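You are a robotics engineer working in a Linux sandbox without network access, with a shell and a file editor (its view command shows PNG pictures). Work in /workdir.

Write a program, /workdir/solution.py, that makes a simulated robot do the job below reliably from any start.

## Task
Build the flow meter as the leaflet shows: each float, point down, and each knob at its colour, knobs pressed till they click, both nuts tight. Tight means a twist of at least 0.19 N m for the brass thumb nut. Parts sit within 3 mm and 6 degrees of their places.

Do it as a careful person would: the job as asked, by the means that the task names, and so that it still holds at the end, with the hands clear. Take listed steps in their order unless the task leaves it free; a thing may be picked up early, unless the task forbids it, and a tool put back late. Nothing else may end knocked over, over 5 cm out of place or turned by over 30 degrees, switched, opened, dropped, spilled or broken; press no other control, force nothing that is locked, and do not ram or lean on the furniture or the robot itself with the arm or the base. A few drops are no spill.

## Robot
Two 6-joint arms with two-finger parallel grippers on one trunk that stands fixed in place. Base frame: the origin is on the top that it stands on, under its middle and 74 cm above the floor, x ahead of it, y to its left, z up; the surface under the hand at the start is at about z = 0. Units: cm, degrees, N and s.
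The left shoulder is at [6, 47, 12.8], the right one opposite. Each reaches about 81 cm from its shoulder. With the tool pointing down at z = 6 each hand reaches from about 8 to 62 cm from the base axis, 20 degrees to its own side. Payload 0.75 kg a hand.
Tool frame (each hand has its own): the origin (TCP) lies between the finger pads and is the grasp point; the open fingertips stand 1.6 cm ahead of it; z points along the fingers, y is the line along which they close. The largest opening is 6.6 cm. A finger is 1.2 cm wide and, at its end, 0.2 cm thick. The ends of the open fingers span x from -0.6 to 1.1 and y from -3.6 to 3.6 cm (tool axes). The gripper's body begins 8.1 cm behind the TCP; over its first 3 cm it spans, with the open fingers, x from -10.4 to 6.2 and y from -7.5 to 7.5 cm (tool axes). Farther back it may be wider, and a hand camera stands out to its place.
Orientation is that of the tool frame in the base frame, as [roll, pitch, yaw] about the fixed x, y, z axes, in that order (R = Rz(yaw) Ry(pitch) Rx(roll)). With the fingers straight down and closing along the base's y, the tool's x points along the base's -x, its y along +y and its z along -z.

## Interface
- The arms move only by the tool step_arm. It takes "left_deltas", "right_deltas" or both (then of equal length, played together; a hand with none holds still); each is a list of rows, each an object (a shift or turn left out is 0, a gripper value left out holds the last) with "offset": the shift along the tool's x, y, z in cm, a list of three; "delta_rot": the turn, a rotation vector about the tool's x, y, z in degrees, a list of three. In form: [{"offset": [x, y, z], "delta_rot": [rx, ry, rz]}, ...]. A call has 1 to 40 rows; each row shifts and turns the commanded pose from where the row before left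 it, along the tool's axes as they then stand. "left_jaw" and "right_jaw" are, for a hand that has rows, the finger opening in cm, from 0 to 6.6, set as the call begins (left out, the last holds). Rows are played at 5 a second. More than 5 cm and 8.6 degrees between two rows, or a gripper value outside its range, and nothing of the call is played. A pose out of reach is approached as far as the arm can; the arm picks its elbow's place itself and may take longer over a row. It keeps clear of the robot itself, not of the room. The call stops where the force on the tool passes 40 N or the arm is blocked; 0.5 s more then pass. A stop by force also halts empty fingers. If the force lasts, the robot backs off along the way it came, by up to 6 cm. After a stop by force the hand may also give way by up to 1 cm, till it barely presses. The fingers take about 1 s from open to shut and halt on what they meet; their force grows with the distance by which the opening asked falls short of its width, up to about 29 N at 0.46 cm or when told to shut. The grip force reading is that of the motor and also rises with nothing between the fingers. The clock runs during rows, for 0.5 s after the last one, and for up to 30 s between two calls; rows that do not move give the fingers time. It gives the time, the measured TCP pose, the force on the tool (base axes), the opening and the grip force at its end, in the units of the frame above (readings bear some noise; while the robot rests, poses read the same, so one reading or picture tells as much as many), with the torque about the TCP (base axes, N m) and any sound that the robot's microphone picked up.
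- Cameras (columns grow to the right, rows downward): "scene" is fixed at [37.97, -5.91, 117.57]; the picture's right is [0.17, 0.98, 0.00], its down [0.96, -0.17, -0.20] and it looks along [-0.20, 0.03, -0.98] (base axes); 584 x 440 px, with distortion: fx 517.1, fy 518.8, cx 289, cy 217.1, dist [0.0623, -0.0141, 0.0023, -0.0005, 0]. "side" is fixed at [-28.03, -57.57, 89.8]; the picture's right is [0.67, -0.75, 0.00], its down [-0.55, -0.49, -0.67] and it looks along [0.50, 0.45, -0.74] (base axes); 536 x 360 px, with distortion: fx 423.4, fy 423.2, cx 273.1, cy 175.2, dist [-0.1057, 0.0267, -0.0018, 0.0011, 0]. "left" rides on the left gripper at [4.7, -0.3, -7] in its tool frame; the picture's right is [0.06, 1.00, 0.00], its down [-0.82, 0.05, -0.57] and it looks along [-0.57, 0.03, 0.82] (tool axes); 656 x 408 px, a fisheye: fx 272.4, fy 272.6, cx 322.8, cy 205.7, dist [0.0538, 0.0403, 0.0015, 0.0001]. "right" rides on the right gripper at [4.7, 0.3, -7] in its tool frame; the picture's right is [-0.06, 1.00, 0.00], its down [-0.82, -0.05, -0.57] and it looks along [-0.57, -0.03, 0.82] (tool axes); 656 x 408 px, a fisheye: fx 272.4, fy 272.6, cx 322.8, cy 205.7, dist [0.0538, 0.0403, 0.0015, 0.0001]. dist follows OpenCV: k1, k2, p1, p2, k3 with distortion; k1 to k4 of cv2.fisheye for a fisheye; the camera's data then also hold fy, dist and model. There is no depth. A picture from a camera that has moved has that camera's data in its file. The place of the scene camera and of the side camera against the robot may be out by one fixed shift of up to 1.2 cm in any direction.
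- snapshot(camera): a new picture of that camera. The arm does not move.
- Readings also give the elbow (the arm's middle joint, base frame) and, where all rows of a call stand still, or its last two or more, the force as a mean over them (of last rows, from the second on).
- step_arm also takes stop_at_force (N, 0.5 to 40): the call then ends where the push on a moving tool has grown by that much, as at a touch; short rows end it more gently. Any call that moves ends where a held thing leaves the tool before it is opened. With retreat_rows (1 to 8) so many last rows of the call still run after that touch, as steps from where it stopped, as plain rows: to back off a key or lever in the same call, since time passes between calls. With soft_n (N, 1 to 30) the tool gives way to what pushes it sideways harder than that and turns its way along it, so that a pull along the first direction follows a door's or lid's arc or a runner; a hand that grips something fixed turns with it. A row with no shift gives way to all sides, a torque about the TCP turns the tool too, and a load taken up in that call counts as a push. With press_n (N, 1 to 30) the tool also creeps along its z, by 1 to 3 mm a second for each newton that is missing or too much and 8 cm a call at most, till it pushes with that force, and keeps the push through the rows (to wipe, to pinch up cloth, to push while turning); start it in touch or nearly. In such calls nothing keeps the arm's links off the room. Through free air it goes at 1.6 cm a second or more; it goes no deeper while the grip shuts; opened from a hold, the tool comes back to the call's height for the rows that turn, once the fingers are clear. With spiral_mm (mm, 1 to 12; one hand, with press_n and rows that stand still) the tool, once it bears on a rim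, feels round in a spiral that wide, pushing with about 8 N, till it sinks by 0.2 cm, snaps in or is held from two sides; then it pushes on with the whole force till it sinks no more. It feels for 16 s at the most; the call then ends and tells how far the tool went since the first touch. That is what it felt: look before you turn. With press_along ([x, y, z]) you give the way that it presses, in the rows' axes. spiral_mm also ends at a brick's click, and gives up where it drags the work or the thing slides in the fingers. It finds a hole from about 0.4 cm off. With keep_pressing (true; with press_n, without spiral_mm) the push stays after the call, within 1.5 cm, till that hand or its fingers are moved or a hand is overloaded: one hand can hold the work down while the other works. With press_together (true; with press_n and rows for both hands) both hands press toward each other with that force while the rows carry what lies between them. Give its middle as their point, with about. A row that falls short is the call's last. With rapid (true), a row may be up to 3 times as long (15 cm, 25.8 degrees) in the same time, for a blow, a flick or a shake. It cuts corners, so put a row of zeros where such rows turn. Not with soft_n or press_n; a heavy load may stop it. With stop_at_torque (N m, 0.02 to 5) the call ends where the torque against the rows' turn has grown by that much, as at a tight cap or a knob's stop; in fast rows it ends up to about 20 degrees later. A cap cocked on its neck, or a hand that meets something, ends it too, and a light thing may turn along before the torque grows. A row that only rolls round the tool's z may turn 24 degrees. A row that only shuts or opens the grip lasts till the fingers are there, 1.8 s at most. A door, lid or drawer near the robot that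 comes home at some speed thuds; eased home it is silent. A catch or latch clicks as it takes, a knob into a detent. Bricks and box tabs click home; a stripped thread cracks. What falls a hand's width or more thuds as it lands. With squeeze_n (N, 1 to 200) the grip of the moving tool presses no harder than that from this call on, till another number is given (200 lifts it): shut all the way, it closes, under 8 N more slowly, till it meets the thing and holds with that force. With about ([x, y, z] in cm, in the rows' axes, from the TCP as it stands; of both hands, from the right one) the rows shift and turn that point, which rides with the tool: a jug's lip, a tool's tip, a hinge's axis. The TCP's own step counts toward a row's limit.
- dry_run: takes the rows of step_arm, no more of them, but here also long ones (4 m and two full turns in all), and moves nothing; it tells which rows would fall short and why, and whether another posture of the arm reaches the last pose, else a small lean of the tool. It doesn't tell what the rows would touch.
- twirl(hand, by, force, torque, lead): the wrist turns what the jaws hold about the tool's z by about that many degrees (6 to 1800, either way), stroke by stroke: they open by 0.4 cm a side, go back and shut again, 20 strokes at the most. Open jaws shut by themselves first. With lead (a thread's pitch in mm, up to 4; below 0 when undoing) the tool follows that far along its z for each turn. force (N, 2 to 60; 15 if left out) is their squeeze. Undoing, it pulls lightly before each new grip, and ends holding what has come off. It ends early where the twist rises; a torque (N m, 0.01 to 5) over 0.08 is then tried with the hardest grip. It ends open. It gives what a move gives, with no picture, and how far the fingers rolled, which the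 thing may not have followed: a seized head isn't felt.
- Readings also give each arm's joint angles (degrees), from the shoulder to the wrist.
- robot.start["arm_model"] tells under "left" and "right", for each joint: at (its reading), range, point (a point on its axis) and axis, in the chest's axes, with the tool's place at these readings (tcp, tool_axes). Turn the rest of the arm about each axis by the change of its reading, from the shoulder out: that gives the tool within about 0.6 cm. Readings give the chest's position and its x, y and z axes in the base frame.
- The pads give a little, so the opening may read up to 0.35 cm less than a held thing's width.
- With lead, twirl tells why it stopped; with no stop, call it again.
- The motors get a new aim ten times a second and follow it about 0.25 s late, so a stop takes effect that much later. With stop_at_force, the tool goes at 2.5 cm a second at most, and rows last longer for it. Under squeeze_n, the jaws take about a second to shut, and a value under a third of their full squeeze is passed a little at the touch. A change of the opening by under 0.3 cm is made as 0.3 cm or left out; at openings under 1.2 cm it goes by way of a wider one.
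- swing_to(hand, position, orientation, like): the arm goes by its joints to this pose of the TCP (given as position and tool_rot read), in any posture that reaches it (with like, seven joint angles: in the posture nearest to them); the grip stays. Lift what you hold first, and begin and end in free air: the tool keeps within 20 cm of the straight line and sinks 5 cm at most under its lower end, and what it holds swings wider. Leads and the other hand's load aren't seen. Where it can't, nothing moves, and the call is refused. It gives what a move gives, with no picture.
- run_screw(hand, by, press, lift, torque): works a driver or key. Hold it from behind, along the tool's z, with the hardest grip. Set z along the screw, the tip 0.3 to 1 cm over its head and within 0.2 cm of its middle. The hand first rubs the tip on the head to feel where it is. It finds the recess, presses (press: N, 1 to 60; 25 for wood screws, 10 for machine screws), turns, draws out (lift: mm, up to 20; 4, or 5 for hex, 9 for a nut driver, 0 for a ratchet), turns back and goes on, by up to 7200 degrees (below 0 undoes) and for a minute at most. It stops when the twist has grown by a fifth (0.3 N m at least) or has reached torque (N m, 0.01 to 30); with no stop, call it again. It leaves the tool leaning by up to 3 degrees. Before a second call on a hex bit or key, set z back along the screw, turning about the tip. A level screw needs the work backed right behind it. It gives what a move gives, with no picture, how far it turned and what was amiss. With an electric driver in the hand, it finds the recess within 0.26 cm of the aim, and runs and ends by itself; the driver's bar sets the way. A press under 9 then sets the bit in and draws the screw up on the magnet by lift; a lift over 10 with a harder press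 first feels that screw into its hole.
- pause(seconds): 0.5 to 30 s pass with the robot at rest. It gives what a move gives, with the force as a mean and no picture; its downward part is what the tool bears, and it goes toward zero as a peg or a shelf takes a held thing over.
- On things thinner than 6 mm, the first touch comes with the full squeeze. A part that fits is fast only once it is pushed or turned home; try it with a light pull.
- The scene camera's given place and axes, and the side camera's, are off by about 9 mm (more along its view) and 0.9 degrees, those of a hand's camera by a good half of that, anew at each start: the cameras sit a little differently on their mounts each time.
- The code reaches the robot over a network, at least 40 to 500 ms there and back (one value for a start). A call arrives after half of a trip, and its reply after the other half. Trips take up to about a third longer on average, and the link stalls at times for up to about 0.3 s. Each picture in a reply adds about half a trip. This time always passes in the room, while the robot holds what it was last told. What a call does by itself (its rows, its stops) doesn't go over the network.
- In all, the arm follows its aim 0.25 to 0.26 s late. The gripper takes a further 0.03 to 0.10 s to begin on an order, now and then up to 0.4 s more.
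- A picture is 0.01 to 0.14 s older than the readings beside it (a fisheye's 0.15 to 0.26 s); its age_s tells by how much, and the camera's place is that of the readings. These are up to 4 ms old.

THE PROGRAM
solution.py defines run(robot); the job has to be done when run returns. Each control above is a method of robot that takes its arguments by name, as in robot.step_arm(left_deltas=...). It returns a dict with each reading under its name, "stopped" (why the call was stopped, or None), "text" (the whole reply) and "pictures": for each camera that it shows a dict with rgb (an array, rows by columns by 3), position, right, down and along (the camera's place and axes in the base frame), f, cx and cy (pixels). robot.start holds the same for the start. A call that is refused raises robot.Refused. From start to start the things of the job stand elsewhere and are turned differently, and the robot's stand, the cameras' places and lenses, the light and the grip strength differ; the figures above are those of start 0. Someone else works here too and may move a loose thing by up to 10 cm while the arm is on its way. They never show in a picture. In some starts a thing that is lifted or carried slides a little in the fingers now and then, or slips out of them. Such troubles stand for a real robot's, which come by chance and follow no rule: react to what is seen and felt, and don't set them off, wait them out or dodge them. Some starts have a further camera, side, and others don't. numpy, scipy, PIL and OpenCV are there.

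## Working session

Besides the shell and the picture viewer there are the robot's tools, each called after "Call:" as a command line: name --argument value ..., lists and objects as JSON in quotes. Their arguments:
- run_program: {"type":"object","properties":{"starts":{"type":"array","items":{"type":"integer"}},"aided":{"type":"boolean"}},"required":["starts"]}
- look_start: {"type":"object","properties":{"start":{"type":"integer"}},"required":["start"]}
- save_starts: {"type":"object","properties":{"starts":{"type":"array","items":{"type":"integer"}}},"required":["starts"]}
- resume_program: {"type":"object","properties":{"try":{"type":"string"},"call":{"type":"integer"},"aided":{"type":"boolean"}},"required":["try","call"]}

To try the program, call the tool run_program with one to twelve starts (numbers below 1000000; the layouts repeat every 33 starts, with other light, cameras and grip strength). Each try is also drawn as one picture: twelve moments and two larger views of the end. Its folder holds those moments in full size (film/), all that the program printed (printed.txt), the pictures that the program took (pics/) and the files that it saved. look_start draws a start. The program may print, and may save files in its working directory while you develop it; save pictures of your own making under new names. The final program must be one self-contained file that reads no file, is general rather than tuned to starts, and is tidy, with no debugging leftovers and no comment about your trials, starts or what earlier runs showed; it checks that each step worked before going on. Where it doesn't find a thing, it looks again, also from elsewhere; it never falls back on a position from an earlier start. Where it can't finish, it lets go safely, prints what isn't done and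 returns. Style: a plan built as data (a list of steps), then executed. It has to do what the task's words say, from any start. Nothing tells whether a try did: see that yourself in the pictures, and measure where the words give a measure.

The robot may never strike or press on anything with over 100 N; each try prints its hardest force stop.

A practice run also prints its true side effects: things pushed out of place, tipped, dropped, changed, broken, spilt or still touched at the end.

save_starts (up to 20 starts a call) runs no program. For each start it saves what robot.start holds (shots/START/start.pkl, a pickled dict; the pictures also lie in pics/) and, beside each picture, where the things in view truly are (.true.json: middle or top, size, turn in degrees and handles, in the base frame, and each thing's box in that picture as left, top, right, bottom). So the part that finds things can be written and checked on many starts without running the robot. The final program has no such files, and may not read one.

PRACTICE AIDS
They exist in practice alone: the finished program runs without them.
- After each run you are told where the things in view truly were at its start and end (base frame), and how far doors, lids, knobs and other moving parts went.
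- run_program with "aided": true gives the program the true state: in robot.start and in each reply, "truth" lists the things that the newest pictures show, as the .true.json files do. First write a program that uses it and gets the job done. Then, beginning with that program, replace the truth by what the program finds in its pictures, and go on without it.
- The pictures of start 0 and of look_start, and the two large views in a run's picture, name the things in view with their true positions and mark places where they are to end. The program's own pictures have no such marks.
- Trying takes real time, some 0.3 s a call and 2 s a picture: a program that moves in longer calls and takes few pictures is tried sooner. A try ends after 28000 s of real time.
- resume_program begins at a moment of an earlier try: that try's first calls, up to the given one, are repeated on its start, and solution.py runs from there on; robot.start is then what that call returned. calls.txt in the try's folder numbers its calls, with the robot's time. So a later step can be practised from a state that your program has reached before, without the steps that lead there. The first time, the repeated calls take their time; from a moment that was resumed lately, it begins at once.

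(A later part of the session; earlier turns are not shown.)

View /workdir/tmp/o.png

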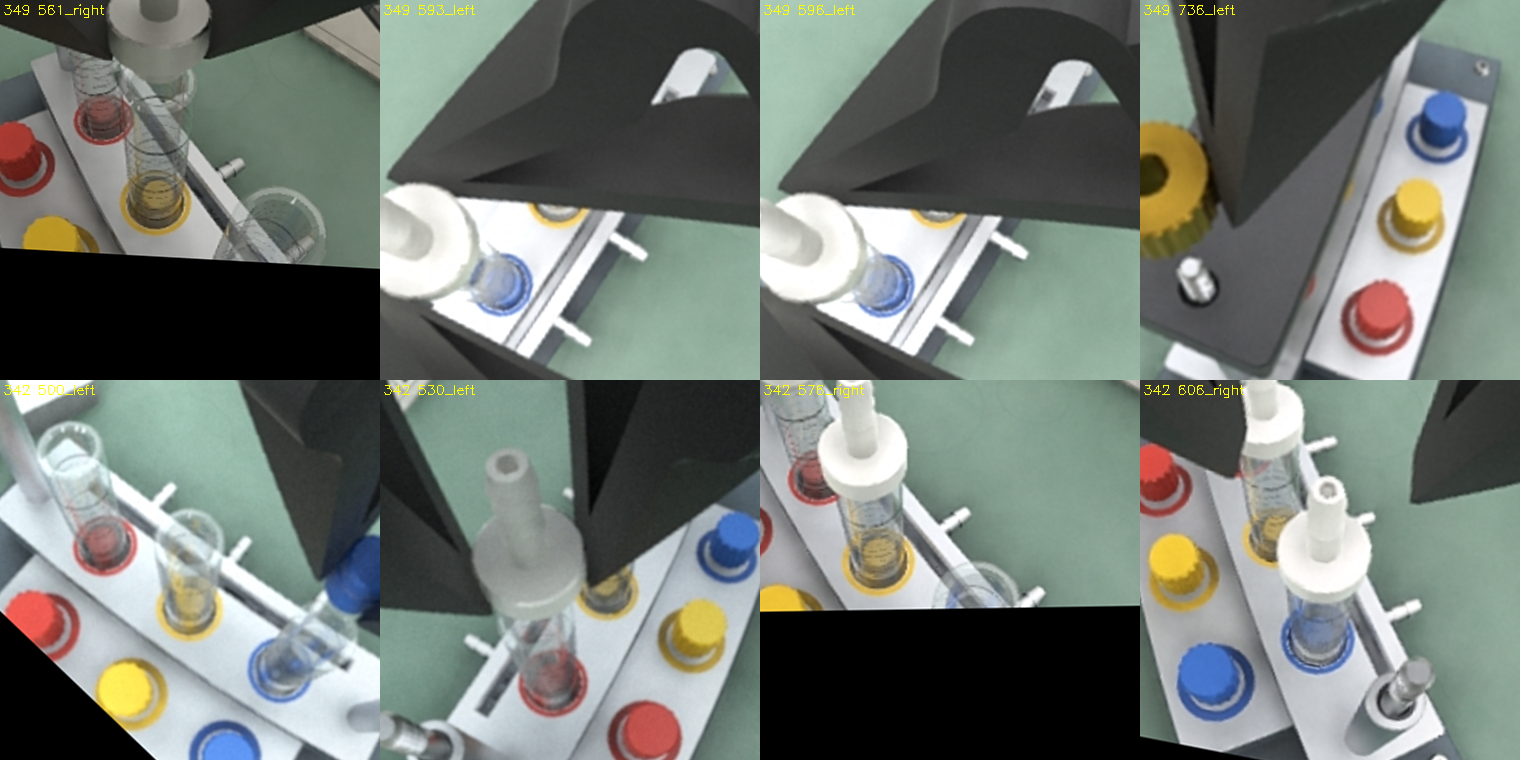

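Call:
run_program --starts '[354,355,356,357,358,359,360,361,362,363,364,365]'

```text
start 354: the program ran to its end; ended at 1558 s after 894 calls; force stops 0; side effects: none; picture: runs/039_start354/film.png
truly, at the start (base frame, cm): flow tube middle [35.8, 41.5, 5.1], turned -90.0 degrees; red float middle [39.4, 37.1, 1.1], turned -177.0 degrees; outlet stopper middle [15.0, 5.8, 2.3], turned 80.0 degrees; flow tube middle [35.8, 36.0, 5.1], turned -90.0 degrees; yellow float middle [39.4, 33.9, 1.1], turned 172.0 degrees; outlet stopper middle [47.2, -16.1, 2.3], turned 124.0 degrees; flow tube middle [35.8, 30.5, 5.1], turned -90.0 degrees; blue float middle [40.2, 44.7, 1.1], turned -137.0 degrees; outlet stopper middle [8.6, -6.6, 2.3], turned 165.0 degrees; spacer sleeve middle [35.3, -7.1, 4.9], turned -88.0 degrees; spacer sleeve middle [36.0, -24.7, 4.9], turned -88.0 degrees; backing plate middle [39.5, -15.7, 5.3], turned -88.0 degrees; head bar middle [14.3, -13.6, 0.8], turned -138.0 degrees; red valve knob middle [40.8, 19.6, 0.9], turned 144.0 degrees; yellow valve knob middle [23.6, 41.2, 0.9], turned -84.0 degrees; blue valve knob middle [21.1, 31.1, 0.9], turned -64.0 degrees
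truly, at the end (base frame, cm): flow tube middle [32.0, 10.0, 6.5], turned -136.0 degrees; red float middle [31.9, 14.6, 3.1], turned 164.0 degrees; outlet stopper middle [32.0, 14.6, 12.4], turned 110.0 degrees; flow tube middle [32.0, 5.4, 6.5], turned -135.0 degrees; yellow float middle [32.1, 10.0, 3.1], turned 113.0 degrees; outlet stopper middle [32.0, 5.4, 12.4], turned 78.0 degrees; flow tube middle [32.0, 14.6, 6.5], turned -105.0 degrees; blue float middle [32.0, 5.5, 3.1], turned 157.0 degrees; outlet stopper middle [32.0, 10.0, 12.4], turned 180.0 degrees; spacer sleeve middle [32.0, 18.6, 7.7], turned -90.0 degrees; spacer sleeve middle [32.0, 1.4, 7.7], turned -51.0 degrees; backing plate middle [33.8, 10.1, 7.1], turned -90.0 degrees; head bar middle [32.0, 10.0, 12.7], turned -90.0 degrees; red valve knob middle [27.8, 14.6, 3.8], turned 99.0 degrees; yellow valve knob middle [27.8, 10.0, 3.8], turned -159.0 degrees; blue valve knob middle [27.8, 5.4, 3.8], turned -32.0 degrees

start 355: the program ran to its end; ended at 1611 s after 974 calls; force stops 0; side effects: none; picture: runs/039_start355/film.png
truly, at the start (base frame, cm): flow tube middle [37.6, 45.2, 5.1], turned -81.0 degrees; red float middle [30.1, 37.5, 1.1], turned 105.0 degrees; outlet stopper middle [46.5, -19.5, 2.3], turned 145.0 degrees; flow tube middle [38.5, 39.8, 5.1], turned -81.0 degrees; yellow float middle [26.4, 31.2, 1.1], turned 139.0 degrees; outlet stopper middle [27.6, -22.5, 2.3], turned -109.0 degrees; flow tube middle [39.3, 34.3, 5.1], turned -81.0 degrees; blue float middle [28.5, 46.0, 1.1], turned -59.0 degrees; outlet stopper middle [14.7, -32.9, 2.3], turned 62.0 degrees; spacer sleeve middle [37.5, -8.4, 4.9], turned -91.0 degrees;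 spacer sleeve middle [37.3, -26.0, 4.9], turned -91.0 degrees; backing plate middle [41.2, -17.2, 5.3], turned -91.0 degrees; head bar middle [14.1, -13.5, 0.8], turned -152.0 degrees; red valve knob middle [13.8, 24.5, 0.9], turned -91.0 degrees; yellow valve knob middle [17.9, 52.4, 0.9], turned 37.0 degrees; blue valve knob middle [2.0, 26.8, 0.9], turned -83.0 degrees
truly, at the end (base frame, cm): flow tube middle [32.0, 10.0, 6.5], turned -135.0 degrees; red float middle [32.1, 14.6, 3.1], turned 53.0 degrees; flow tube middle [32.0, 5.4, 6.5], turned -135.0 degrees; yellow float middle [32.1, 10.0, 3.1], turned 160.0 degrees; outlet stopper middle [32.0, 14.6, 12.4], turned -48.0 degrees; flow tube middle [32.0, 14.6, 6.5], turned -104.0 degrees; blue float middle [32.0, 5.4, 3.1], turned -71.0 degrees; outlet stopper middle [32.0, 5.4, 12.4], turned 167.0 degrees; spacer sleeve middle [32.0, 18.6, 7.7], turned -68.0 degrees; spacer sleeve middle [32.0, 1.4, 7.7], turned -53.0 degrees; backing plate middle [33.8, 10.0, 7.1], turned -90.0 degrees; head bar middle [32.0, 10.0, 12.7], turned -90.0 degrees; red valve knob middle [27.8, 14.6, 3.8], turned -105.0 degrees; yellow valve knob middle [27.8, 10.0, 3.8], turned -68.0 degrees; blue valve knob middle [27.8, 5.4, 3.8], turned -52.0 degrees; brass thumb nut middle [32.0, 18.6, 14.2], turned 172.0 degrees

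start 356: the program ran to its end; ended at 1597 s after 943 calls; force stops 0; side effects: none; picture: runs/039_start356/film.png
truly, at the start (base frame, cm): flow tube middle [33.9, 40.6, 5.1], turned -82.0 degrees; red float middle [28.9, 34.4, 2.6], turned -82.0 degrees; outlet stopper middle [23.0, -35.8, 2.3], turned 155.0 degrees; flow tube middle [34.6, 35.1, 5.1], turned -82.0 degrees; yellow float middle [24.3, 17.5, 1.1], turned 162.0 degrees; outlet stopper middle [44.3, -31.8, 2.3], turned 65.0 degrees; flow tube middle [35.3, 29.7, 5.1], turned -82.0 degrees; blue float middle [28.1, 39.8, 2.6], turned -82.0 degrees; outlet stopper middle [32.2, -36.0, 2.3], turned 34.0 degrees; spacer sleeve middle [31.6, -10.1, 4.9], turned -84.0 degrees; spacer sleeve middle [33.3, -27.6, 4.9], turned -84.0 degrees; backing plate middle [36.2, -18.5, 5.3], turned -84.0 degrees; head bar middle [14.9, -20.8, 0.8], turned -83.0 degrees; red valve knob middle [11.5, 25.6, 0.9], turned 146.0 degrees; yellow valve knob middle [21.5, 28.8, 0.9], turned -123.0 degrees; blue valve knob middle [6.5, 28.7, 0.9], turned -165.0 degrees
truly, at the end (base frame, cm): flow tube middle [32.0, 5.0, 6.5], turned -135.0 degrees; red float middle [32.0, 9.7, 3.1], turned -74.0 degrees; outlet stopper middle [32.0, 5.0, 12.4], turned -176.0 degrees; flow tube middle [32.0, 9.6, 6.5], turned -119.0 degrees; yellow float middle [32.0, 4.9, 3.1], turned 166.0 degrees; outlet stopper middle [32.0, 9.6, 12.4], turned 94.0 degrees; flow tube middle [32.0, 0.4, 6.5], turned -105.0 degrees; blue float middle [31.9, 0.4, 3.1], turned -80.0 degrees; outlet stopper middle [32.0, 0.4, 12.4], turned 78.0 degrees; spacer sleeve middle [32.0, 13.6, 7.7], turned -105.0 degrees; spacer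 sleeve middle [32.0, -3.6, 7.7], turned -53.0 degrees; backing plate middle [33.8, 5.0, 7.1], turned -90.0 degrees; head bar middle [32.0, 5.0, 12.7], turned -90.0 degrees; red valve knob middle [27.8, 9.6, 3.8], turned 131.0 degrees; yellow valve knob middle [27.8, 5.0, 3.8], turned -169.0 degrees; blue valve knob middle [27.8, 0.4, 3.8], turned -151.0 degrees

start 357: the program ran to its end; ended at 2059 s after 1134 calls; force stops 0; side effects: none; picture: runs/039_start357/film.png
truly, at the start (base frame, cm): flow tube middle [29.8, 32.8, 5.1], turned -89.0 degrees; red float middle [35.6, 23.8, 1.1], turned 143.0 degrees; outlet stopper middle [41.2, -29.3, 2.3], turned 98.0 degrees; flow tube middle [29.8, 27.3, 5.1], turned -89.0 degrees; yellow float middle [22.6, 15.0, 1.1], turned -139.0 degrees; outlet stopper middle [24.6, -14.0, 2.3], turned 74.0 degrees; flow tube middle [29.9, 21.8, 5.1], turned -89.0 degrees; blue float middle [24.0, 36.2, 1.1], turned 0.0 degrees; outlet stopper middle [39.9, -13.3, 2.3], turned 155.0 degrees; spacer sleeve middle [28.4, -20.5, 4.9], turned -83.0 degrees; spacer sleeve middle [30.5, -38.0, 4.9], turned -83.0 degrees; backing plate middle [33.3, -28.8, 5.3], turned -83.0 degrees; head bar middle [15.4, -12.3, 0.8], turned 89.0 degrees; red valve knob middle [16.3, 10.6, 0.9], turned -56.0 degrees; yellow valve knob middle [8.4, 28.6, 0.9], turned 31.0 degrees; blue valve knob middle [19.2, 30.5, 0.9], turned -85.0 degrees
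truly, at the end (base frame, cm): flow tube middle [27.0, 4.6, 6.5], turned -120.0 degrees; red float middle [27.0, 4.6, 3.1], turned 124.0 degrees; outlet stopper middle [27.0, 0.0, 12.4], turned 128.0 degrees; flow tube middle [23.7, -14.6, 1.3], turned 147.0 degrees; yellow float middle [27.0, 0.0, 3.1], turned -118.0 degrees; outlet stopper middle [18.9, -3.5, 1.0], turned -109.0 degrees; flow tube middle [27.0, 0.0, 6.5], turned -105.0 degrees; blue float middle [26.9, -4.7, 3.1], turned 44.0 degrees; outlet stopper middle [27.0, 4.6, 12.4], turned -175.0 degrees; spacer sleeve middle [27.0, -8.6, 7.7], turned -75.0 degrees; spacer sleeve middle [27.0, 8.6, 7.7], turned -37.0 degrees; backing plate middle [33.1, -28.8, 5.3], turned -83.0 degrees; head bar middle [15.3, -12.3, 0.8], turned 89.0 degrees; red valve knob middle [22.8, 4.6, 3.8], turned -72.0 degrees; yellow valve knob middle [22.8, 0.0, 3.8], turned 16.0 degrees; blue valve knob middle [22.8, -4.6, 3.8], turned -71.0 degrees
stopper: the stopper is not to be seen in its place
stopper: the stopper is not to be seen in its place
stopper: the stopper is not to be seen in its place
stopper: the stopper is not to be seen in its place
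stopper: the stopper is not to be seen in its place
stopper: no hand can take the stopper to its place
stopper: no hand can take the stopper to its place
stopper: no hand can take the stopper to its place
stopper: no hand can take the stopper to its place
Stopped, because no hand can take the stopper to its place. Not done: stopper, backing plate, head bar, nut, nut, backing plate.

start 358: the program ran to its end; ended at 1421 s after 897 calls; force stops 0; side effects: none; picture: runs/039_start358/film.png
truly, at the start (base frame, cm): flow tube middle [35.3, 29.3, 5.1], turned -89.0 degrees; red float middle [41.5, 27.0, 1.1], turned -165.0 degrees; outlet stopper middle [20.3, -39.5, 1.6], turned 151.0 degrees; flow tube middle [35.3, 23.8, 5.1], turned -89.0 degrees; yellow float middle [37.1, 11.1, 1.1], turned -72.0 degrees; outlet stopper middle [16.2, -3.9, 2.3], turned -40.0 degrees; flow tube middle [35.4, 18.3, 5.1], turned -89.0 degrees; blue float middle [24.7, 29.8, 1.1], turned -11.0 degrees; outlet stopper middle [31.1, -12.8, 2.3], turned 16.0 degrees; spacer sleeve middle [36.9, -23.2, 4.9], turned -100.0 degrees; spacer sleeve middle [33.8, -40.5, 4.9], turned -100.0 degrees; backing plate middle [39.1, -32.5, 5.3], turned -100.0 degrees; head bar middle [23.5, -41.4, 0.8], turned -85.0 degrees; red valve knob middle [19.0, 10.1, 0.9], turned -94.0 degrees; yellow valve knob middle [17.2, 29.8, 0.9], turned -74.0 degrees; blue valve knob middle [23.0, 17.6, 0.9], turned -51.0 degrees
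truly, at the end (base frame, cm): flow tube middle [32.0, 0.0, 6.5], turned -118.0 degrees; outlet stopper middle [32.0, -4.6, 12.4], turned -169.0 degrees; flow tube middle [32.0, -4.6, 6.5], turned -105.0 degrees; outlet stopper middle [32.0, 4.6, 12.4], turned -26.0 degrees; flow tube middle [32.0, 4.6, 6.5], turned -105.0 degrees; blue float middle [32.0, -4.6, 3.1], turned -25.0 degrees; outlet stopper middle [32.0, 0.1, 12.4], turned 61.0 degrees; spacer sleeve middle [32.0, 8.6, 7.7], turned -79.0 degrees; spacer sleeve middle [32.0, -8.6, 7.7], turned 34.0 degrees; backing plate middle [33.8, 0.1, 7.1], turned -90.0 degrees; head bar middle [32.0, 0.0, 12.7], turned -90.0 degrees; red valve knob middle [27.8, 4.6, 3.8], turned -109.0 degrees; yellow valve knob middle [27.8, 0.0, 3.8], turned -104.0 degrees; blue valve knob middle [27.8, -4.6, 3.8], turned -63.0 degrees; brass thumb nut middle [32.0, -8.6, 14.2], turned -130.0 degrees; brass thumb nut middle [32.0, 8.6, 14.2], turned -117.0 degrees

start 359: the program ran to its end; ended at 1282 s after 849 calls; force stops 0; side effects: none; picture: runs/039_start359/film.png
truly, at the start (base frame, cm): flow tube middle [41.0, 46.5, 5.1], turned -85.0 degrees; red float middle [26.6, 43.6, 1.1], turned -147.0 degrees; outlet stopper middle [21.7, 19.0, 2.3], turned 9.0 degrees; flow tube middle [41.5, 41.0, 5.1], turned -85.0 degrees; yellow float middle [24.4, 36.3, 1.1], turned 62.0 degrees; outlet stopper middle [14.0, -0.9, 1.1], turned 2.0 degrees; flow tube middle [42.0, 35.5, 5.1], turned -85.0 degrees; blue float middle [25.8, 54.1, 1.1], turned -162.0 degrees; outlet stopper middle [32.5, 1.2, 2.3], turned 40.0 degrees; spacer sleeve middle [38.3, -7.1, 4.9], turned -88.0 degrees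; spacer sleeve middle [38.8, -24.7, 4.9], turned -88.0 degrees; backing plate middle [42.3, -15.8, 5.3], turned -88.0 degrees; head bar middle [13.9, -10.1, 0.8], turned 1.0 degrees; red valve knob middle [4.0, 31.3, 0.9], turned -99.0 degrees; yellow valve knob middle [29.4, 49.9, 0.9], turned 20.0 degrees; blue valve knob middle [20.9, 34.2, 0.9], turned -137.0 degrees
truly, at the end (base frame, cm): flow tube middle [32.0, 15.0, 6.5], turned -140.0 degrees; red float middle [32.0, 19.6, 3.1], turned -127.0 degrees; outlet stopper middle [32.0, 19.6, 12.4], turned 23.0 degrees; flow tube middle [32.0, 19.6, 6.5], turned -120.0 degrees; yellow float middle [32.1, 15.0, 3.1], turned 85.0 degrees; outlet stopper middle [32.0, 10.4, 12.4], turned -123.0 degrees; flow tube middle [32.0, 10.4, 6.5], turned -120.0 degrees; blue float middle [31.9, 10.4, 3.1], turned 169.0 degrees; outlet stopper middle [32.0, 15.0, 12.4], turned 85.0 degrees; spacer sleeve middle [32.0, 23.6, 7.7], turned -70.0 degrees; spacer sleeve middle [32.0, 6.4, 7.7], turned -55.0 degrees; backing plate middle [33.8, 15.1, 7.1], turned -90.0 degrees; head bar middle [32.0, 15.0, 12.7], turned -90.0 degrees; red valve knob middle [27.8, 19.6, 3.8], turned -99.0 degrees; yellow valve knob middle [27.8, 15.0, 3.8], turned -11.0 degrees; blue valve knob middle [27.8, 10.4, 3.8], turned -122.0 degrees

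start 360: the program ran to its end; ended at 1571 s after 891 calls; force stops 0; side effects: none; picture: runs/039_start360/film.png
truly, at the start (base frame, cm): flow tube middle [36.5, 27.3, 5.1], turned -67.0 degrees; red float middle [24.5, 24.8, 1.1], turned 133.0 degrees; outlet stopper middle [39.5, 4.0, 2.3], turned 116.0 degrees; flow tube middle [38.6, 22.3, 5.1], turned -67.0 degrees; yellow float middle [31.8, 15.5, 1.1], turned 85.0 degrees; outlet stopper middle [22.4, 1.1, 2.3], turned -142.0 degrees; flow tube middle [40.7, 17.2, 5.1], turned -67.0 degrees; blue float middle [26.7, 34.3, 1.1], turned -152.0 degrees; outlet stopper middle [12.8, -23.0, 0.9], turned 102.0 degrees; spacer sleeve middle [38.7, -16.6, 4.9], turned -108.0 degrees; spacer sleeve middle [33.4, -33.4, 4.9], turned -108.0 degrees; backing plate middle [39.7, -26.2, 5.3], turned -108.0 degrees; head bar middle [4.0, -25.9, 0.8], turned 106.0 degrees; red valve knob middle [9.0, 14.7, 0.9], turned -162.0 degrees; yellow valve knob middle [8.7, 20.5, 0.9], turned 2.0 degrees; blue valve knob middle [17.9, 30.3, 0.9], turned -18.0 degrees
truly, at the end (base frame, cm): flow tube middle [32.0, -4.6, 6.5], turned -91.0 degrees; red float middle [32.0, 4.6, 3.1], turned 148.0 degrees; outlet stopper middle [32.0, 0.0, 12.4], turned 26.0 degrees; flow tube middle [32.0, 4.6, 6.5], turned -90.0 degrees; yellow float middle [32.0, 0.0, 3.1], turned 45.0 degrees; outlet stopper middle [32.0, 4.7, 12.4], turned -127.0 degrees; flow tube middle [32.0, 0.0, 6.5], turned -90.0 degrees; blue float middle [32.0, -4.6, 3.1], turned -158.0 degrees; outlet stopper middle [31.9, -4.6, 12.4], turned 87.0 degrees; spacer sleeve middle [32.0, -8.6, 7.7], turned -99.0 degrees; spacer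 sleeve middle [32.0, 8.6, 7.7], turned -79.0 degrees; backing plate middle [33.8, 0.0, 7.1], turned -90.0 degrees; head bar middle [32.0, 0.0, 12.7], turned 90.0 degrees; red valve knob middle [27.8, 4.6, 3.8], turned -164.0 degrees; yellow valve knob middle [27.8, 0.0, 3.8], turned -12.0 degrees; blue valve knob middle [27.8, -4.6, 3.8], turned -33.0 degrees

start 361: the program ran to its end; ended at 1675 s after 900 calls; force stops 0; side effects: none; picture: runs/039_start361/film.png
truly, at the start (base frame, cm): flow tube middle [36.6, 44.9, 5.1], turned -114.0 degrees; red float middle [29.1, 42.2, 2.6], turned -114.0 degrees; outlet stopper middle [19.1, -32.1, 2.3], turned 27.0 degrees; flow tube middle [34.4, 39.9, 5.1], turned -114.0 degrees; yellow float middle [28.4, 19.7, 1.7], turned -171.0 degrees; outlet stopper middle [44.2, 14.5, 2.3], turned -81.0 degrees; flow tube middle [32.2, 34.8, 5.1], turned -114.0 degrees; blue float middle [31.3, 47.2, 2.6], turned -114.0 degrees; outlet stopper middle [16.7, 7.8, 2.3], turned -88.0 degrees; spacer sleeve middle [37.2, -12.7, 4.9], turned -89.0 degrees; spacer sleeve middle [37.6, -30.3, 4.9], turned -89.0 degrees; backing plate middle [41.2, -21.4, 5.3], turned -89.0 degrees; head bar middle [20.6, -21.8, 0.8], turned 30.0 degrees; red valve knob middle [24.1, 24.8, 0.9], turned 82.0 degrees; yellow valve knob middle [17.8, 42.2, 0.9], turned 175.0 degrees; blue valve knob middle [10.5, 31.9, 0.9], turned -20.0 degrees
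truly, at the end (base frame, cm): flow tube middle [32.0, 10.0, 6.5], turned -164.0 degrees; outlet stopper middle [31.9, 5.4, 12.4], turned 42.0 degrees; flow tube middle [32.0, 5.4, 6.5], turned -165.0 degrees; outlet stopper middle [32.0, 10.0, 12.4], turned -80.0 degrees; flow tube middle [32.0, 14.6, 6.5], turned -135.0 degrees; outlet stopper middle [32.0, 14.6, 12.4], turned -58.0 degrees; spacer sleeve middle [32.0, 18.6, 7.7], turned -67.0 degrees; spacer sleeve middle [32.0, 1.4, 7.7], turned -51.0 degrees; backing plate middle [33.8, 10.0, 7.1], turned -90.0 degrees; head bar middle [32.0, 10.0, 12.7], turned 90.0 degrees; red valve knob middle [27.8, 14.6, 3.8], turned 67.0 degrees; yellow valve knob middle [27.8, 10.0, 3.8], turned -170.0 degrees; blue valve knob middle [27.8, 5.4, 3.8], turned -64.0 degrees; brass thumb nut middle [32.0, 1.4, 14.2], turned -58.0 degrees; brass thumb nut middle [32.0, 18.6, 14.2], turned -22.0 degrees; flow tube holder middle [31.4, 41.1, 1.1], turned -113.0 degrees

start 362: the program ran to its end; ended at 1571 s after 922 calls; force stops 0; side effects: none; picture: runs/039_start362/film.png
truly, at the start (base frame, cm): flow tube middle [41.2, 37.0, 5.1], turned -91.0 degrees; red float middle [26.3, 36.0, 1.1], turned -77.0 degrees; outlet stopper middle [16.8, 4.6, 2.3], turned 24.0 degrees; flow tube middle [41.1, 31.5, 5.1], turned -91.0 degrees; yellow float middle [30.7, 26.2, 1.1], turned 96.0 degrees; outlet stopper middle [45.0, -6.8, 2.3], turned 61.0 degrees; flow tube middle [40.9, 26.0, 5.1], turned -91.0 degrees; blue float middle [25.5, 45.8, 1.1], turned -176.0 degrees; outlet stopper middle [23.4, -20.4, 2.3], turned 127.0 degrees; spacer sleeve middle [36.6, -9.3, 4.9], turned -91.0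 degrees; spacer sleeve middle [36.3, -26.8, 4.9], turned -91.0 degrees; backing plate middle [40.3, -18.1, 5.3], turned -91.0 degrees; head bar middle [13.2, -27.2, 0.8], turned -8.0 degrees; red valve knob middle [17.7, 22.2, 0.9], turned -70.0 degrees; yellow valve knob middle [21.5, 27.9, 0.9], turned 169.0 degrees; blue valve knob middle [27.0, 27.9, 0.9], turned 112.0 degrees
truly, at the end (base frame, cm): flow tube middle [32.0, 10.0, 6.5], turned -135.0 degrees; red float middle [32.0, 14.7, 3.1], turned -52.0 degrees; outlet stopper middle [32.0, 14.6, 12.4], turned 53.0 degrees; flow tube middle [32.0, 5.4, 6.5], turned -137.0 degrees; yellow float middle [32.0, 10.0, 3.1], turned 122.0 degrees; outlet stopper middle [32.0, 5.4, 12.4], turned -15.0 degrees; flow tube middle [32.0, 14.6, 6.5], turned -120.0 degrees; blue float middle [32.0, 5.4, 3.1], turned 150.0 degrees; outlet stopper middle [32.0, 10.0, 12.4], turned 112.0 degrees; spacer sleeve middle [32.0, 18.6, 7.7], turned -69.0 degrees; spacer sleeve middle [32.0, 1.4, 7.7], turned -52.0 degrees; backing plate middle [33.8, 10.1, 7.1], turned -90.0 degrees; head bar middle [32.0, 10.0, 12.7], turned 90.0 degrees; red valve knob middle [27.8, 14.6, 3.8], turned -101.0 degrees; yellow valve knob middle [27.8, 10.0, 3.8], turned -177.0 degrees; blue valve knob middle [27.8, 5.4, 3.8], turned 65.0 degrees
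backing plate: something is in the right hand's way
backing plate: something is in the right hand's way

start 363: the program ran to its end; ended at 1281 s after 830 calls; force stops 0; side effects: none; picture: runs/039_start363/film.png
truly, at the start (base frame, cm): flow tube middle [42.6, 31.1, 5.1], turned -87.0 degrees; red float middle [37.0, 25.4, 2.6], turned -87.0 degrees; outlet stopper middle [44.4, -9.7, 2.3], turned -124.0 degrees; flow tube middle [42.8, 25.6, 5.1], turned -87.0 degrees; yellow float middle [29.6, 16.3, 1.1], turned 28.0 degrees; outlet stopper middle [38.6, 0.1, 2.3], turned 101.0 degrees; flow tube middle [43.1, 20.1, 5.1], turned -87.0 degrees; blue float middle [28.8, 37.0, 1.1], turned -122.0 degrees; outlet stopper middle [23.2, -2.4, 2.3], turned 104.0 degrees; spacer sleeve middle [41.0, -19.9, 4.9], turned -109.0 degrees; spacer sleeve middle [35.4, -36.6, 4.9], turned -109.0 degrees; backing plate middle [41.8, -29.5, 5.3], turned -109.0 degrees; head bar middle [9.6, -15.2, 0.8], turned 134.0 degrees; red valve knob middle [10.0, 13.8, 0.9], turned 45.0 degrees; yellow valve knob middle [37.6, 42.5, 0.9], turned -62.0 degrees; blue valve knob middle [20.6, 31.7, 0.9], turned 165.0 degrees
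truly, at the end (base frame, cm): flow tube middle [32.0, 0.0, 6.5], turned -120.0 degrees; red float middle [32.0, 4.6, 3.1], turned -95.0 degrees; outlet stopper middle [32.0, 4.6, 12.4], turned -109.0 degrees; flow tube middle [32.0, 4.6, 6.5], turned -120.0 degrees; yellow float middle [32.0, 0.1, 3.1], turned -7.0 degrees; outlet stopper middle [32.0, -4.6, 12.4], turned -170.0 degrees; flow tube middle [32.0, -4.6, 6.5], turned -105.0 degrees; blue float middle [32.0, -4.6, 3.1], turned -145.0 degrees; outlet stopper middle [32.0, 0.1, 12.4], turned 133.0 degrees; spacer sleeve middle [32.0, 8.6, 7.7], turned -98.0 degrees; spacer sleeve middle [32.0, -8.6, 7.7], turned -55.0 degrees; backing plate middle [33.6, 0.0, 7.1], turned -90.0 degrees; head bar middle [32.0, 0.0, 12.7], turned 90.0 degrees; red valve knob middle [27.8, 4.6, 3.8], turned 43.0 degrees; yellow valve knob middle [27.8, 0.0, 3.8], turned -138.0 degrees; blue valve knob middle [27.8, -4.6, 3.8], turned 135.0 degrees

start 364: the program ran to its end; ended at 1499 s after 921 calls; force stops 0; side effects: none; picture: runs/039_start364/film.png
truly, at the start (base frame, cm): flow tube middle [40.1, 39.2, 5.1], turned -93.0 degrees; red float middle [34.0, 34.0, 2.6], turned -93.0 degrees; outlet stopper middle [43.3, -12.6, 2.3], turned 5.0 degrees; flow tube middle [39.8, 33.7, 5.1], turned -93.0 degrees; yellow float middle [32.9, 22.6, 1.1], turned 107.0 degrees; outlet stopper middle [19.1, -33.0, 2.3], turned -70.0 degrees; flow tube middle [39.6, 28.2, 5.1], turned -93.0 degrees; blue float middle [31.4, 38.2, 1.1], turned -73.0 degrees; outlet stopper middle [16.4, -12.3, 2.3], turned -49.0 degrees; spacer sleeve middle [33.0, -12.3, 4.9], turned -84.0 degrees; spacer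 sleeve middle [34.7, -29.8, 4.9], turned -84.0 degrees; backing plate middle [37.7, -20.7, 5.3], turned -84.0 degrees; head bar middle [23.3, -10.6, 0.8], turned -86.0 degrees; red valve knob middle [12.6, 12.5, 0.9], turned -51.0 degrees; yellow valve knob middle [24.4, 49.7, 0.9], turned 32.0 degrees; blue valve knob middle [21.2, 32.3, 0.9], turned -152.0 degrees
truly, at the end (base frame, cm): flow tube middle [32.0, 10.0, 6.5], turned -136.0 degrees; red float middle [31.9, 14.6, 3.1], turned -105.0 degrees; outlet stopper middle [32.0, 10.0, 12.4], turned -55.0 degrees; flow tube middle [32.0, 5.4, 6.5], turned -136.0 degrees; outlet stopper middle [32.0, 5.4, 12.4], turned -100.0 degrees; flow tube middle [32.0, 14.6, 6.5], turned -105.0 degrees; blue float middle [32.0, 5.4, 3.1], turned -144.0 degrees; outlet stopper middle [32.0, 14.7, 12.4], turned -34.0 degrees; spacer sleeve middle [32.0, 18.6, 7.7], turned -68.0 degrees; spacer sleeve middle [32.0, 1.4, 7.7], turned -53.0 degrees; backing plate middle [33.8, 10.1, 7.1], turned -90.0 degrees; head bar middle [32.0, 10.1, 12.7], turned -90.0 degrees; red valve knob middle [27.8, 14.6, 3.8], turned -66.0 degrees; blue valve knob middle [27.8, 5.4, 3.8], turned 178.0 degrees; brass thumb nut middle [32.0, 18.6, 14.2], turned 162.0 degrees; brass thumb nut middle [32.0, 1.4, 14.2], turned -20.0 degrees

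start 365: the program ran to its end; ended at 1381 s after 892 calls; force stops 0; side effects: none; picture: runs/039_start365/film.png
truly, at the start (base frame, cm): flow tube middle [41.4, 39.6, 5.1], turned -103.0 degrees; red float middle [24.2, 38.6, 1.1], turned -45.0 degrees; outlet stopper middle [41.6, -3.5, 2.3], turned -11.0 degrees; flow tube middle [40.2, 34.2, 5.1], turned -103.0 degrees; yellow float middle [39.0, 25.4, 1.1], turned 108.0 degrees; outlet stopper middle [16.9, -23.5, 2.3], turned 6.0 degrees; flow tube middle [39.0, 28.8, 5.1], turned -103.0 degrees; blue float middle [36.3, 48.2, 1.1], turned 25.0 degrees; outlet stopper middle [34.7, -31.6, 2.3], turned -28.0 degrees; spacer sleeve middle [36.4, -7.6, 4.9], turned -81.0 degrees; spacer sleeve middle [39.3, -25.0, 4.9], turned -81.0 degrees; backing plate middle [41.6, -15.7, 5.3], turned -81.0 degrees; head bar middle [11.2, 2.3, 0.8], turned -109.0 degrees; red valve knob middle [6.0, 22.0, 0.9], turned 32.0 degrees; yellow valve knob middle [30.6, 48.5, 0.9], turned -86.0 degrees; blue valve knob middle [15.3, 34.7, 0.9], turned 114.0 degrees
truly, at the end (base frame, cm): flow tube middle [32.0, 14.6, 6.5], turned -135.0 degrees; red float middle [32.0, 14.6, 3.1], turned -45.0 degrees; outlet stopper middle [32.0, 14.7, 12.4], turned 4.0 degrees; flow tube middle [32.0, 5.4, 6.5], turned -135.0 degrees; yellow float middle [32.0, 10.0, 3.1], turned -49.0 degrees; outlet stopper middle [32.0, 5.4, 12.4], turned 5.0 degrees; flow tube middle [32.0, 10.0, 6.5], turned -135.0 degrees; blue float middle [32.0, 5.3, 3.1], turned -46.0 degrees; outlet stopper middle [32.0, 10.0, 12.4], turned 20.0 degrees; spacer sleeve middle [32.0, 18.6, 7.7], turned -90.0 degrees; spacer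 sleeve middle [32.0, 1.4, 7.7], turned -56.0 degrees; backing plate middle [33.8, 10.0, 7.1], turned -90.0 degrees; head bar middle [32.0, 10.0, 12.7], turned -90.0 degrees; red valve knob middle [27.8, 14.6, 3.8], turned 32.0 degrees; yellow valve knob middle [27.8, 10.0, 3.8], turned -171.0 degrees; blue valve knob middle [27.8, 5.4, 3.8], turned 31.0 degrees
```

View /workdir/runs/039_start357/film.png

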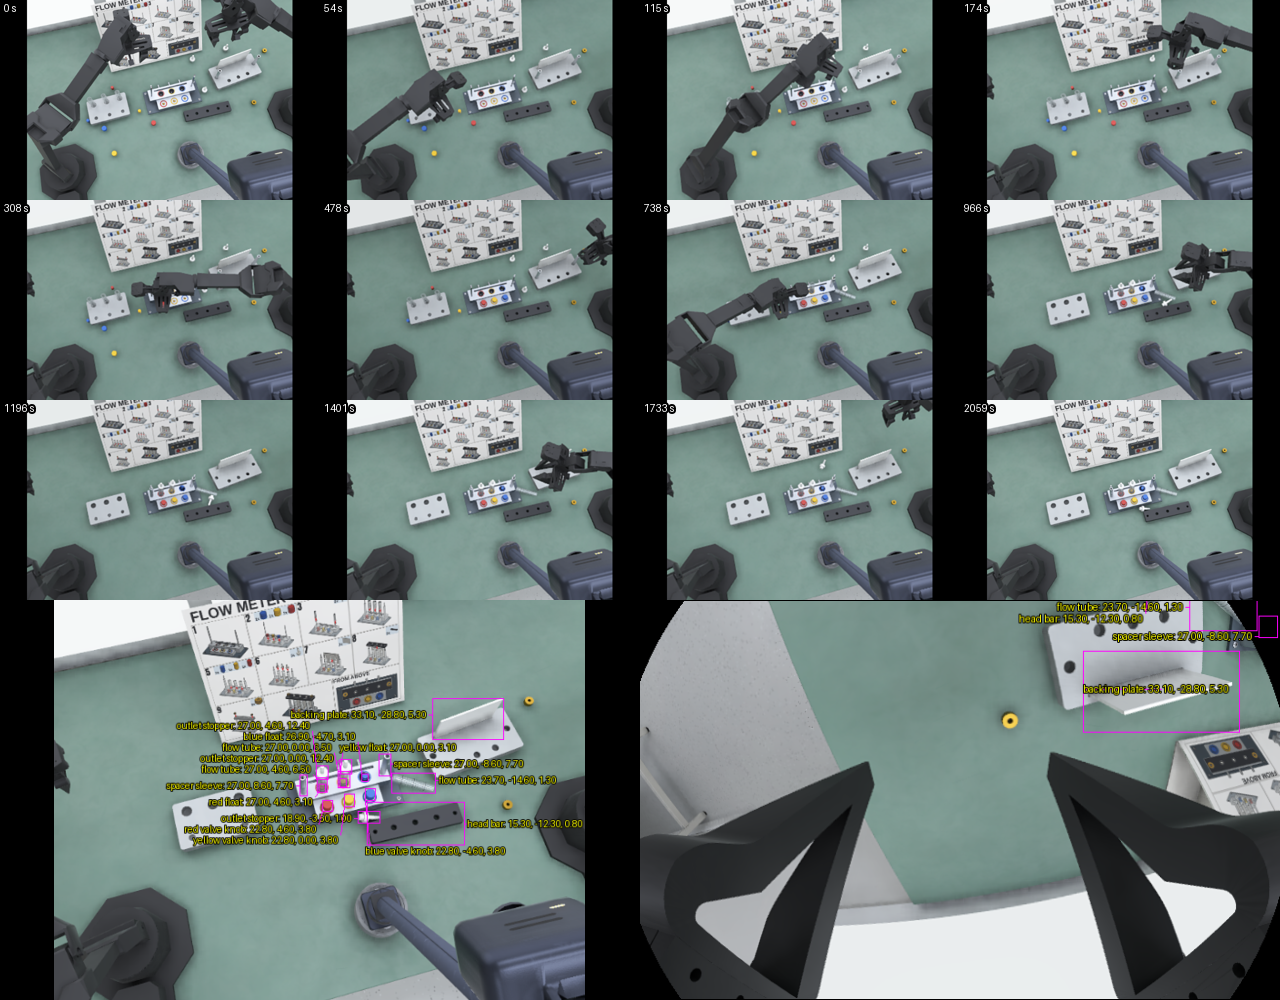

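```bash
cd /workdir; cat runs/039_start357/printed.txt | head -30; ls runs/039_start357; wc -l runs/039_start357/calls.txt solution.py; wc -l src/*.py; cat tmp/c.py; cat tmp/pic.py
```

```text
stopper: the stopper is not to be seen in its place
stopper: the stopper is not to be seen in its place
stopper: the stopper is not to be seen in its place
stopper: the stopper is not to be seen in its place
stopper: the stopper is not to be seen in its place
stopper: no hand can take the stopper to its place
stopper: no hand can take the stopper to its place
stopper: no hand can take the stopper to its place
stopper: no hand can take the stopper to its place
Stopped, because no hand can take the stopper to its place. Not done: stopper, backing plate, head bar, nut, nut, backing plate.
calls.txt
film
film.png
pics
printed.txt
solution.py
  1134 runs/039_start357/calls.txt
  2283 solution.py
  3417 total
   114 src/10_geometry.py
   192 src/20_arm.py
    91 src/25_view.py
   165 src/30_space.py
   175 src/35_shapes.py
    66 src/40_models.py
   139 src/45_fit.py
   153 src/50_search.py
    99 src/52_finder.py
    73 src/55_calibration.py
    88 src/60_bench.py
   134 src/65_survey.py
   169 src/70_grips.py
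   462 src/80_skills.py
    51 src/90_plan.py
   153 src/95_run.py
  2324 total
from dv import *
st,calls=load('runs/'+sys.argv[1]); a=int(sys.argv[2]); b=int(sys.argv[3]); 
for i,(n,kw,r) in enumerate(calls):
    if a<=i+1<=b:
        h='left' if 'left_deltas' in kw or kw.get('hand')=='left' else 'right' if 'right_deltas' in kw or kw.get('hand')=='right' else None
        if isinstance(r,str) or not h: print(i+1,n,r if isinstance(r,str) else ''); continue
        extra=[l for l in r['text'].splitlines() if not l.startswith(('left','right','chest','time_s'))]
        print(i+1,n,len(kw.get(h+'_deltas',[])),{k:v for k,v in kw.items() if 'deltas' not in k},r.get('time_s'),r.get(h+'_position'),r.get(h+'_contact_force'),r.get(h+'_grip_width'),*extra)
import sys; sys.path.insert(0,'/workdir')
from devlib import load
import numpy as np, cv2
st,calls=load('/workdir/runs/'+sys.argv[1]); ims=[]
for c in map(int,sys.argv[2:]):
    n,kw,r=calls[c-1]; ims.append(cv2.putText(np.ascontiguousarray(r['pictures'][kw['camera']]['rgb'][:,:,::-1]),str(c),(5,20),0,.6,(0,255,255)))
if len(ims)%2: ims.append(0*ims[0])
cv2.imwrite('/workdir/tmp/o.png',np.vstack([np.hstack(ims[i:i+2]) for i in range(0,len(ims),2)]))
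```

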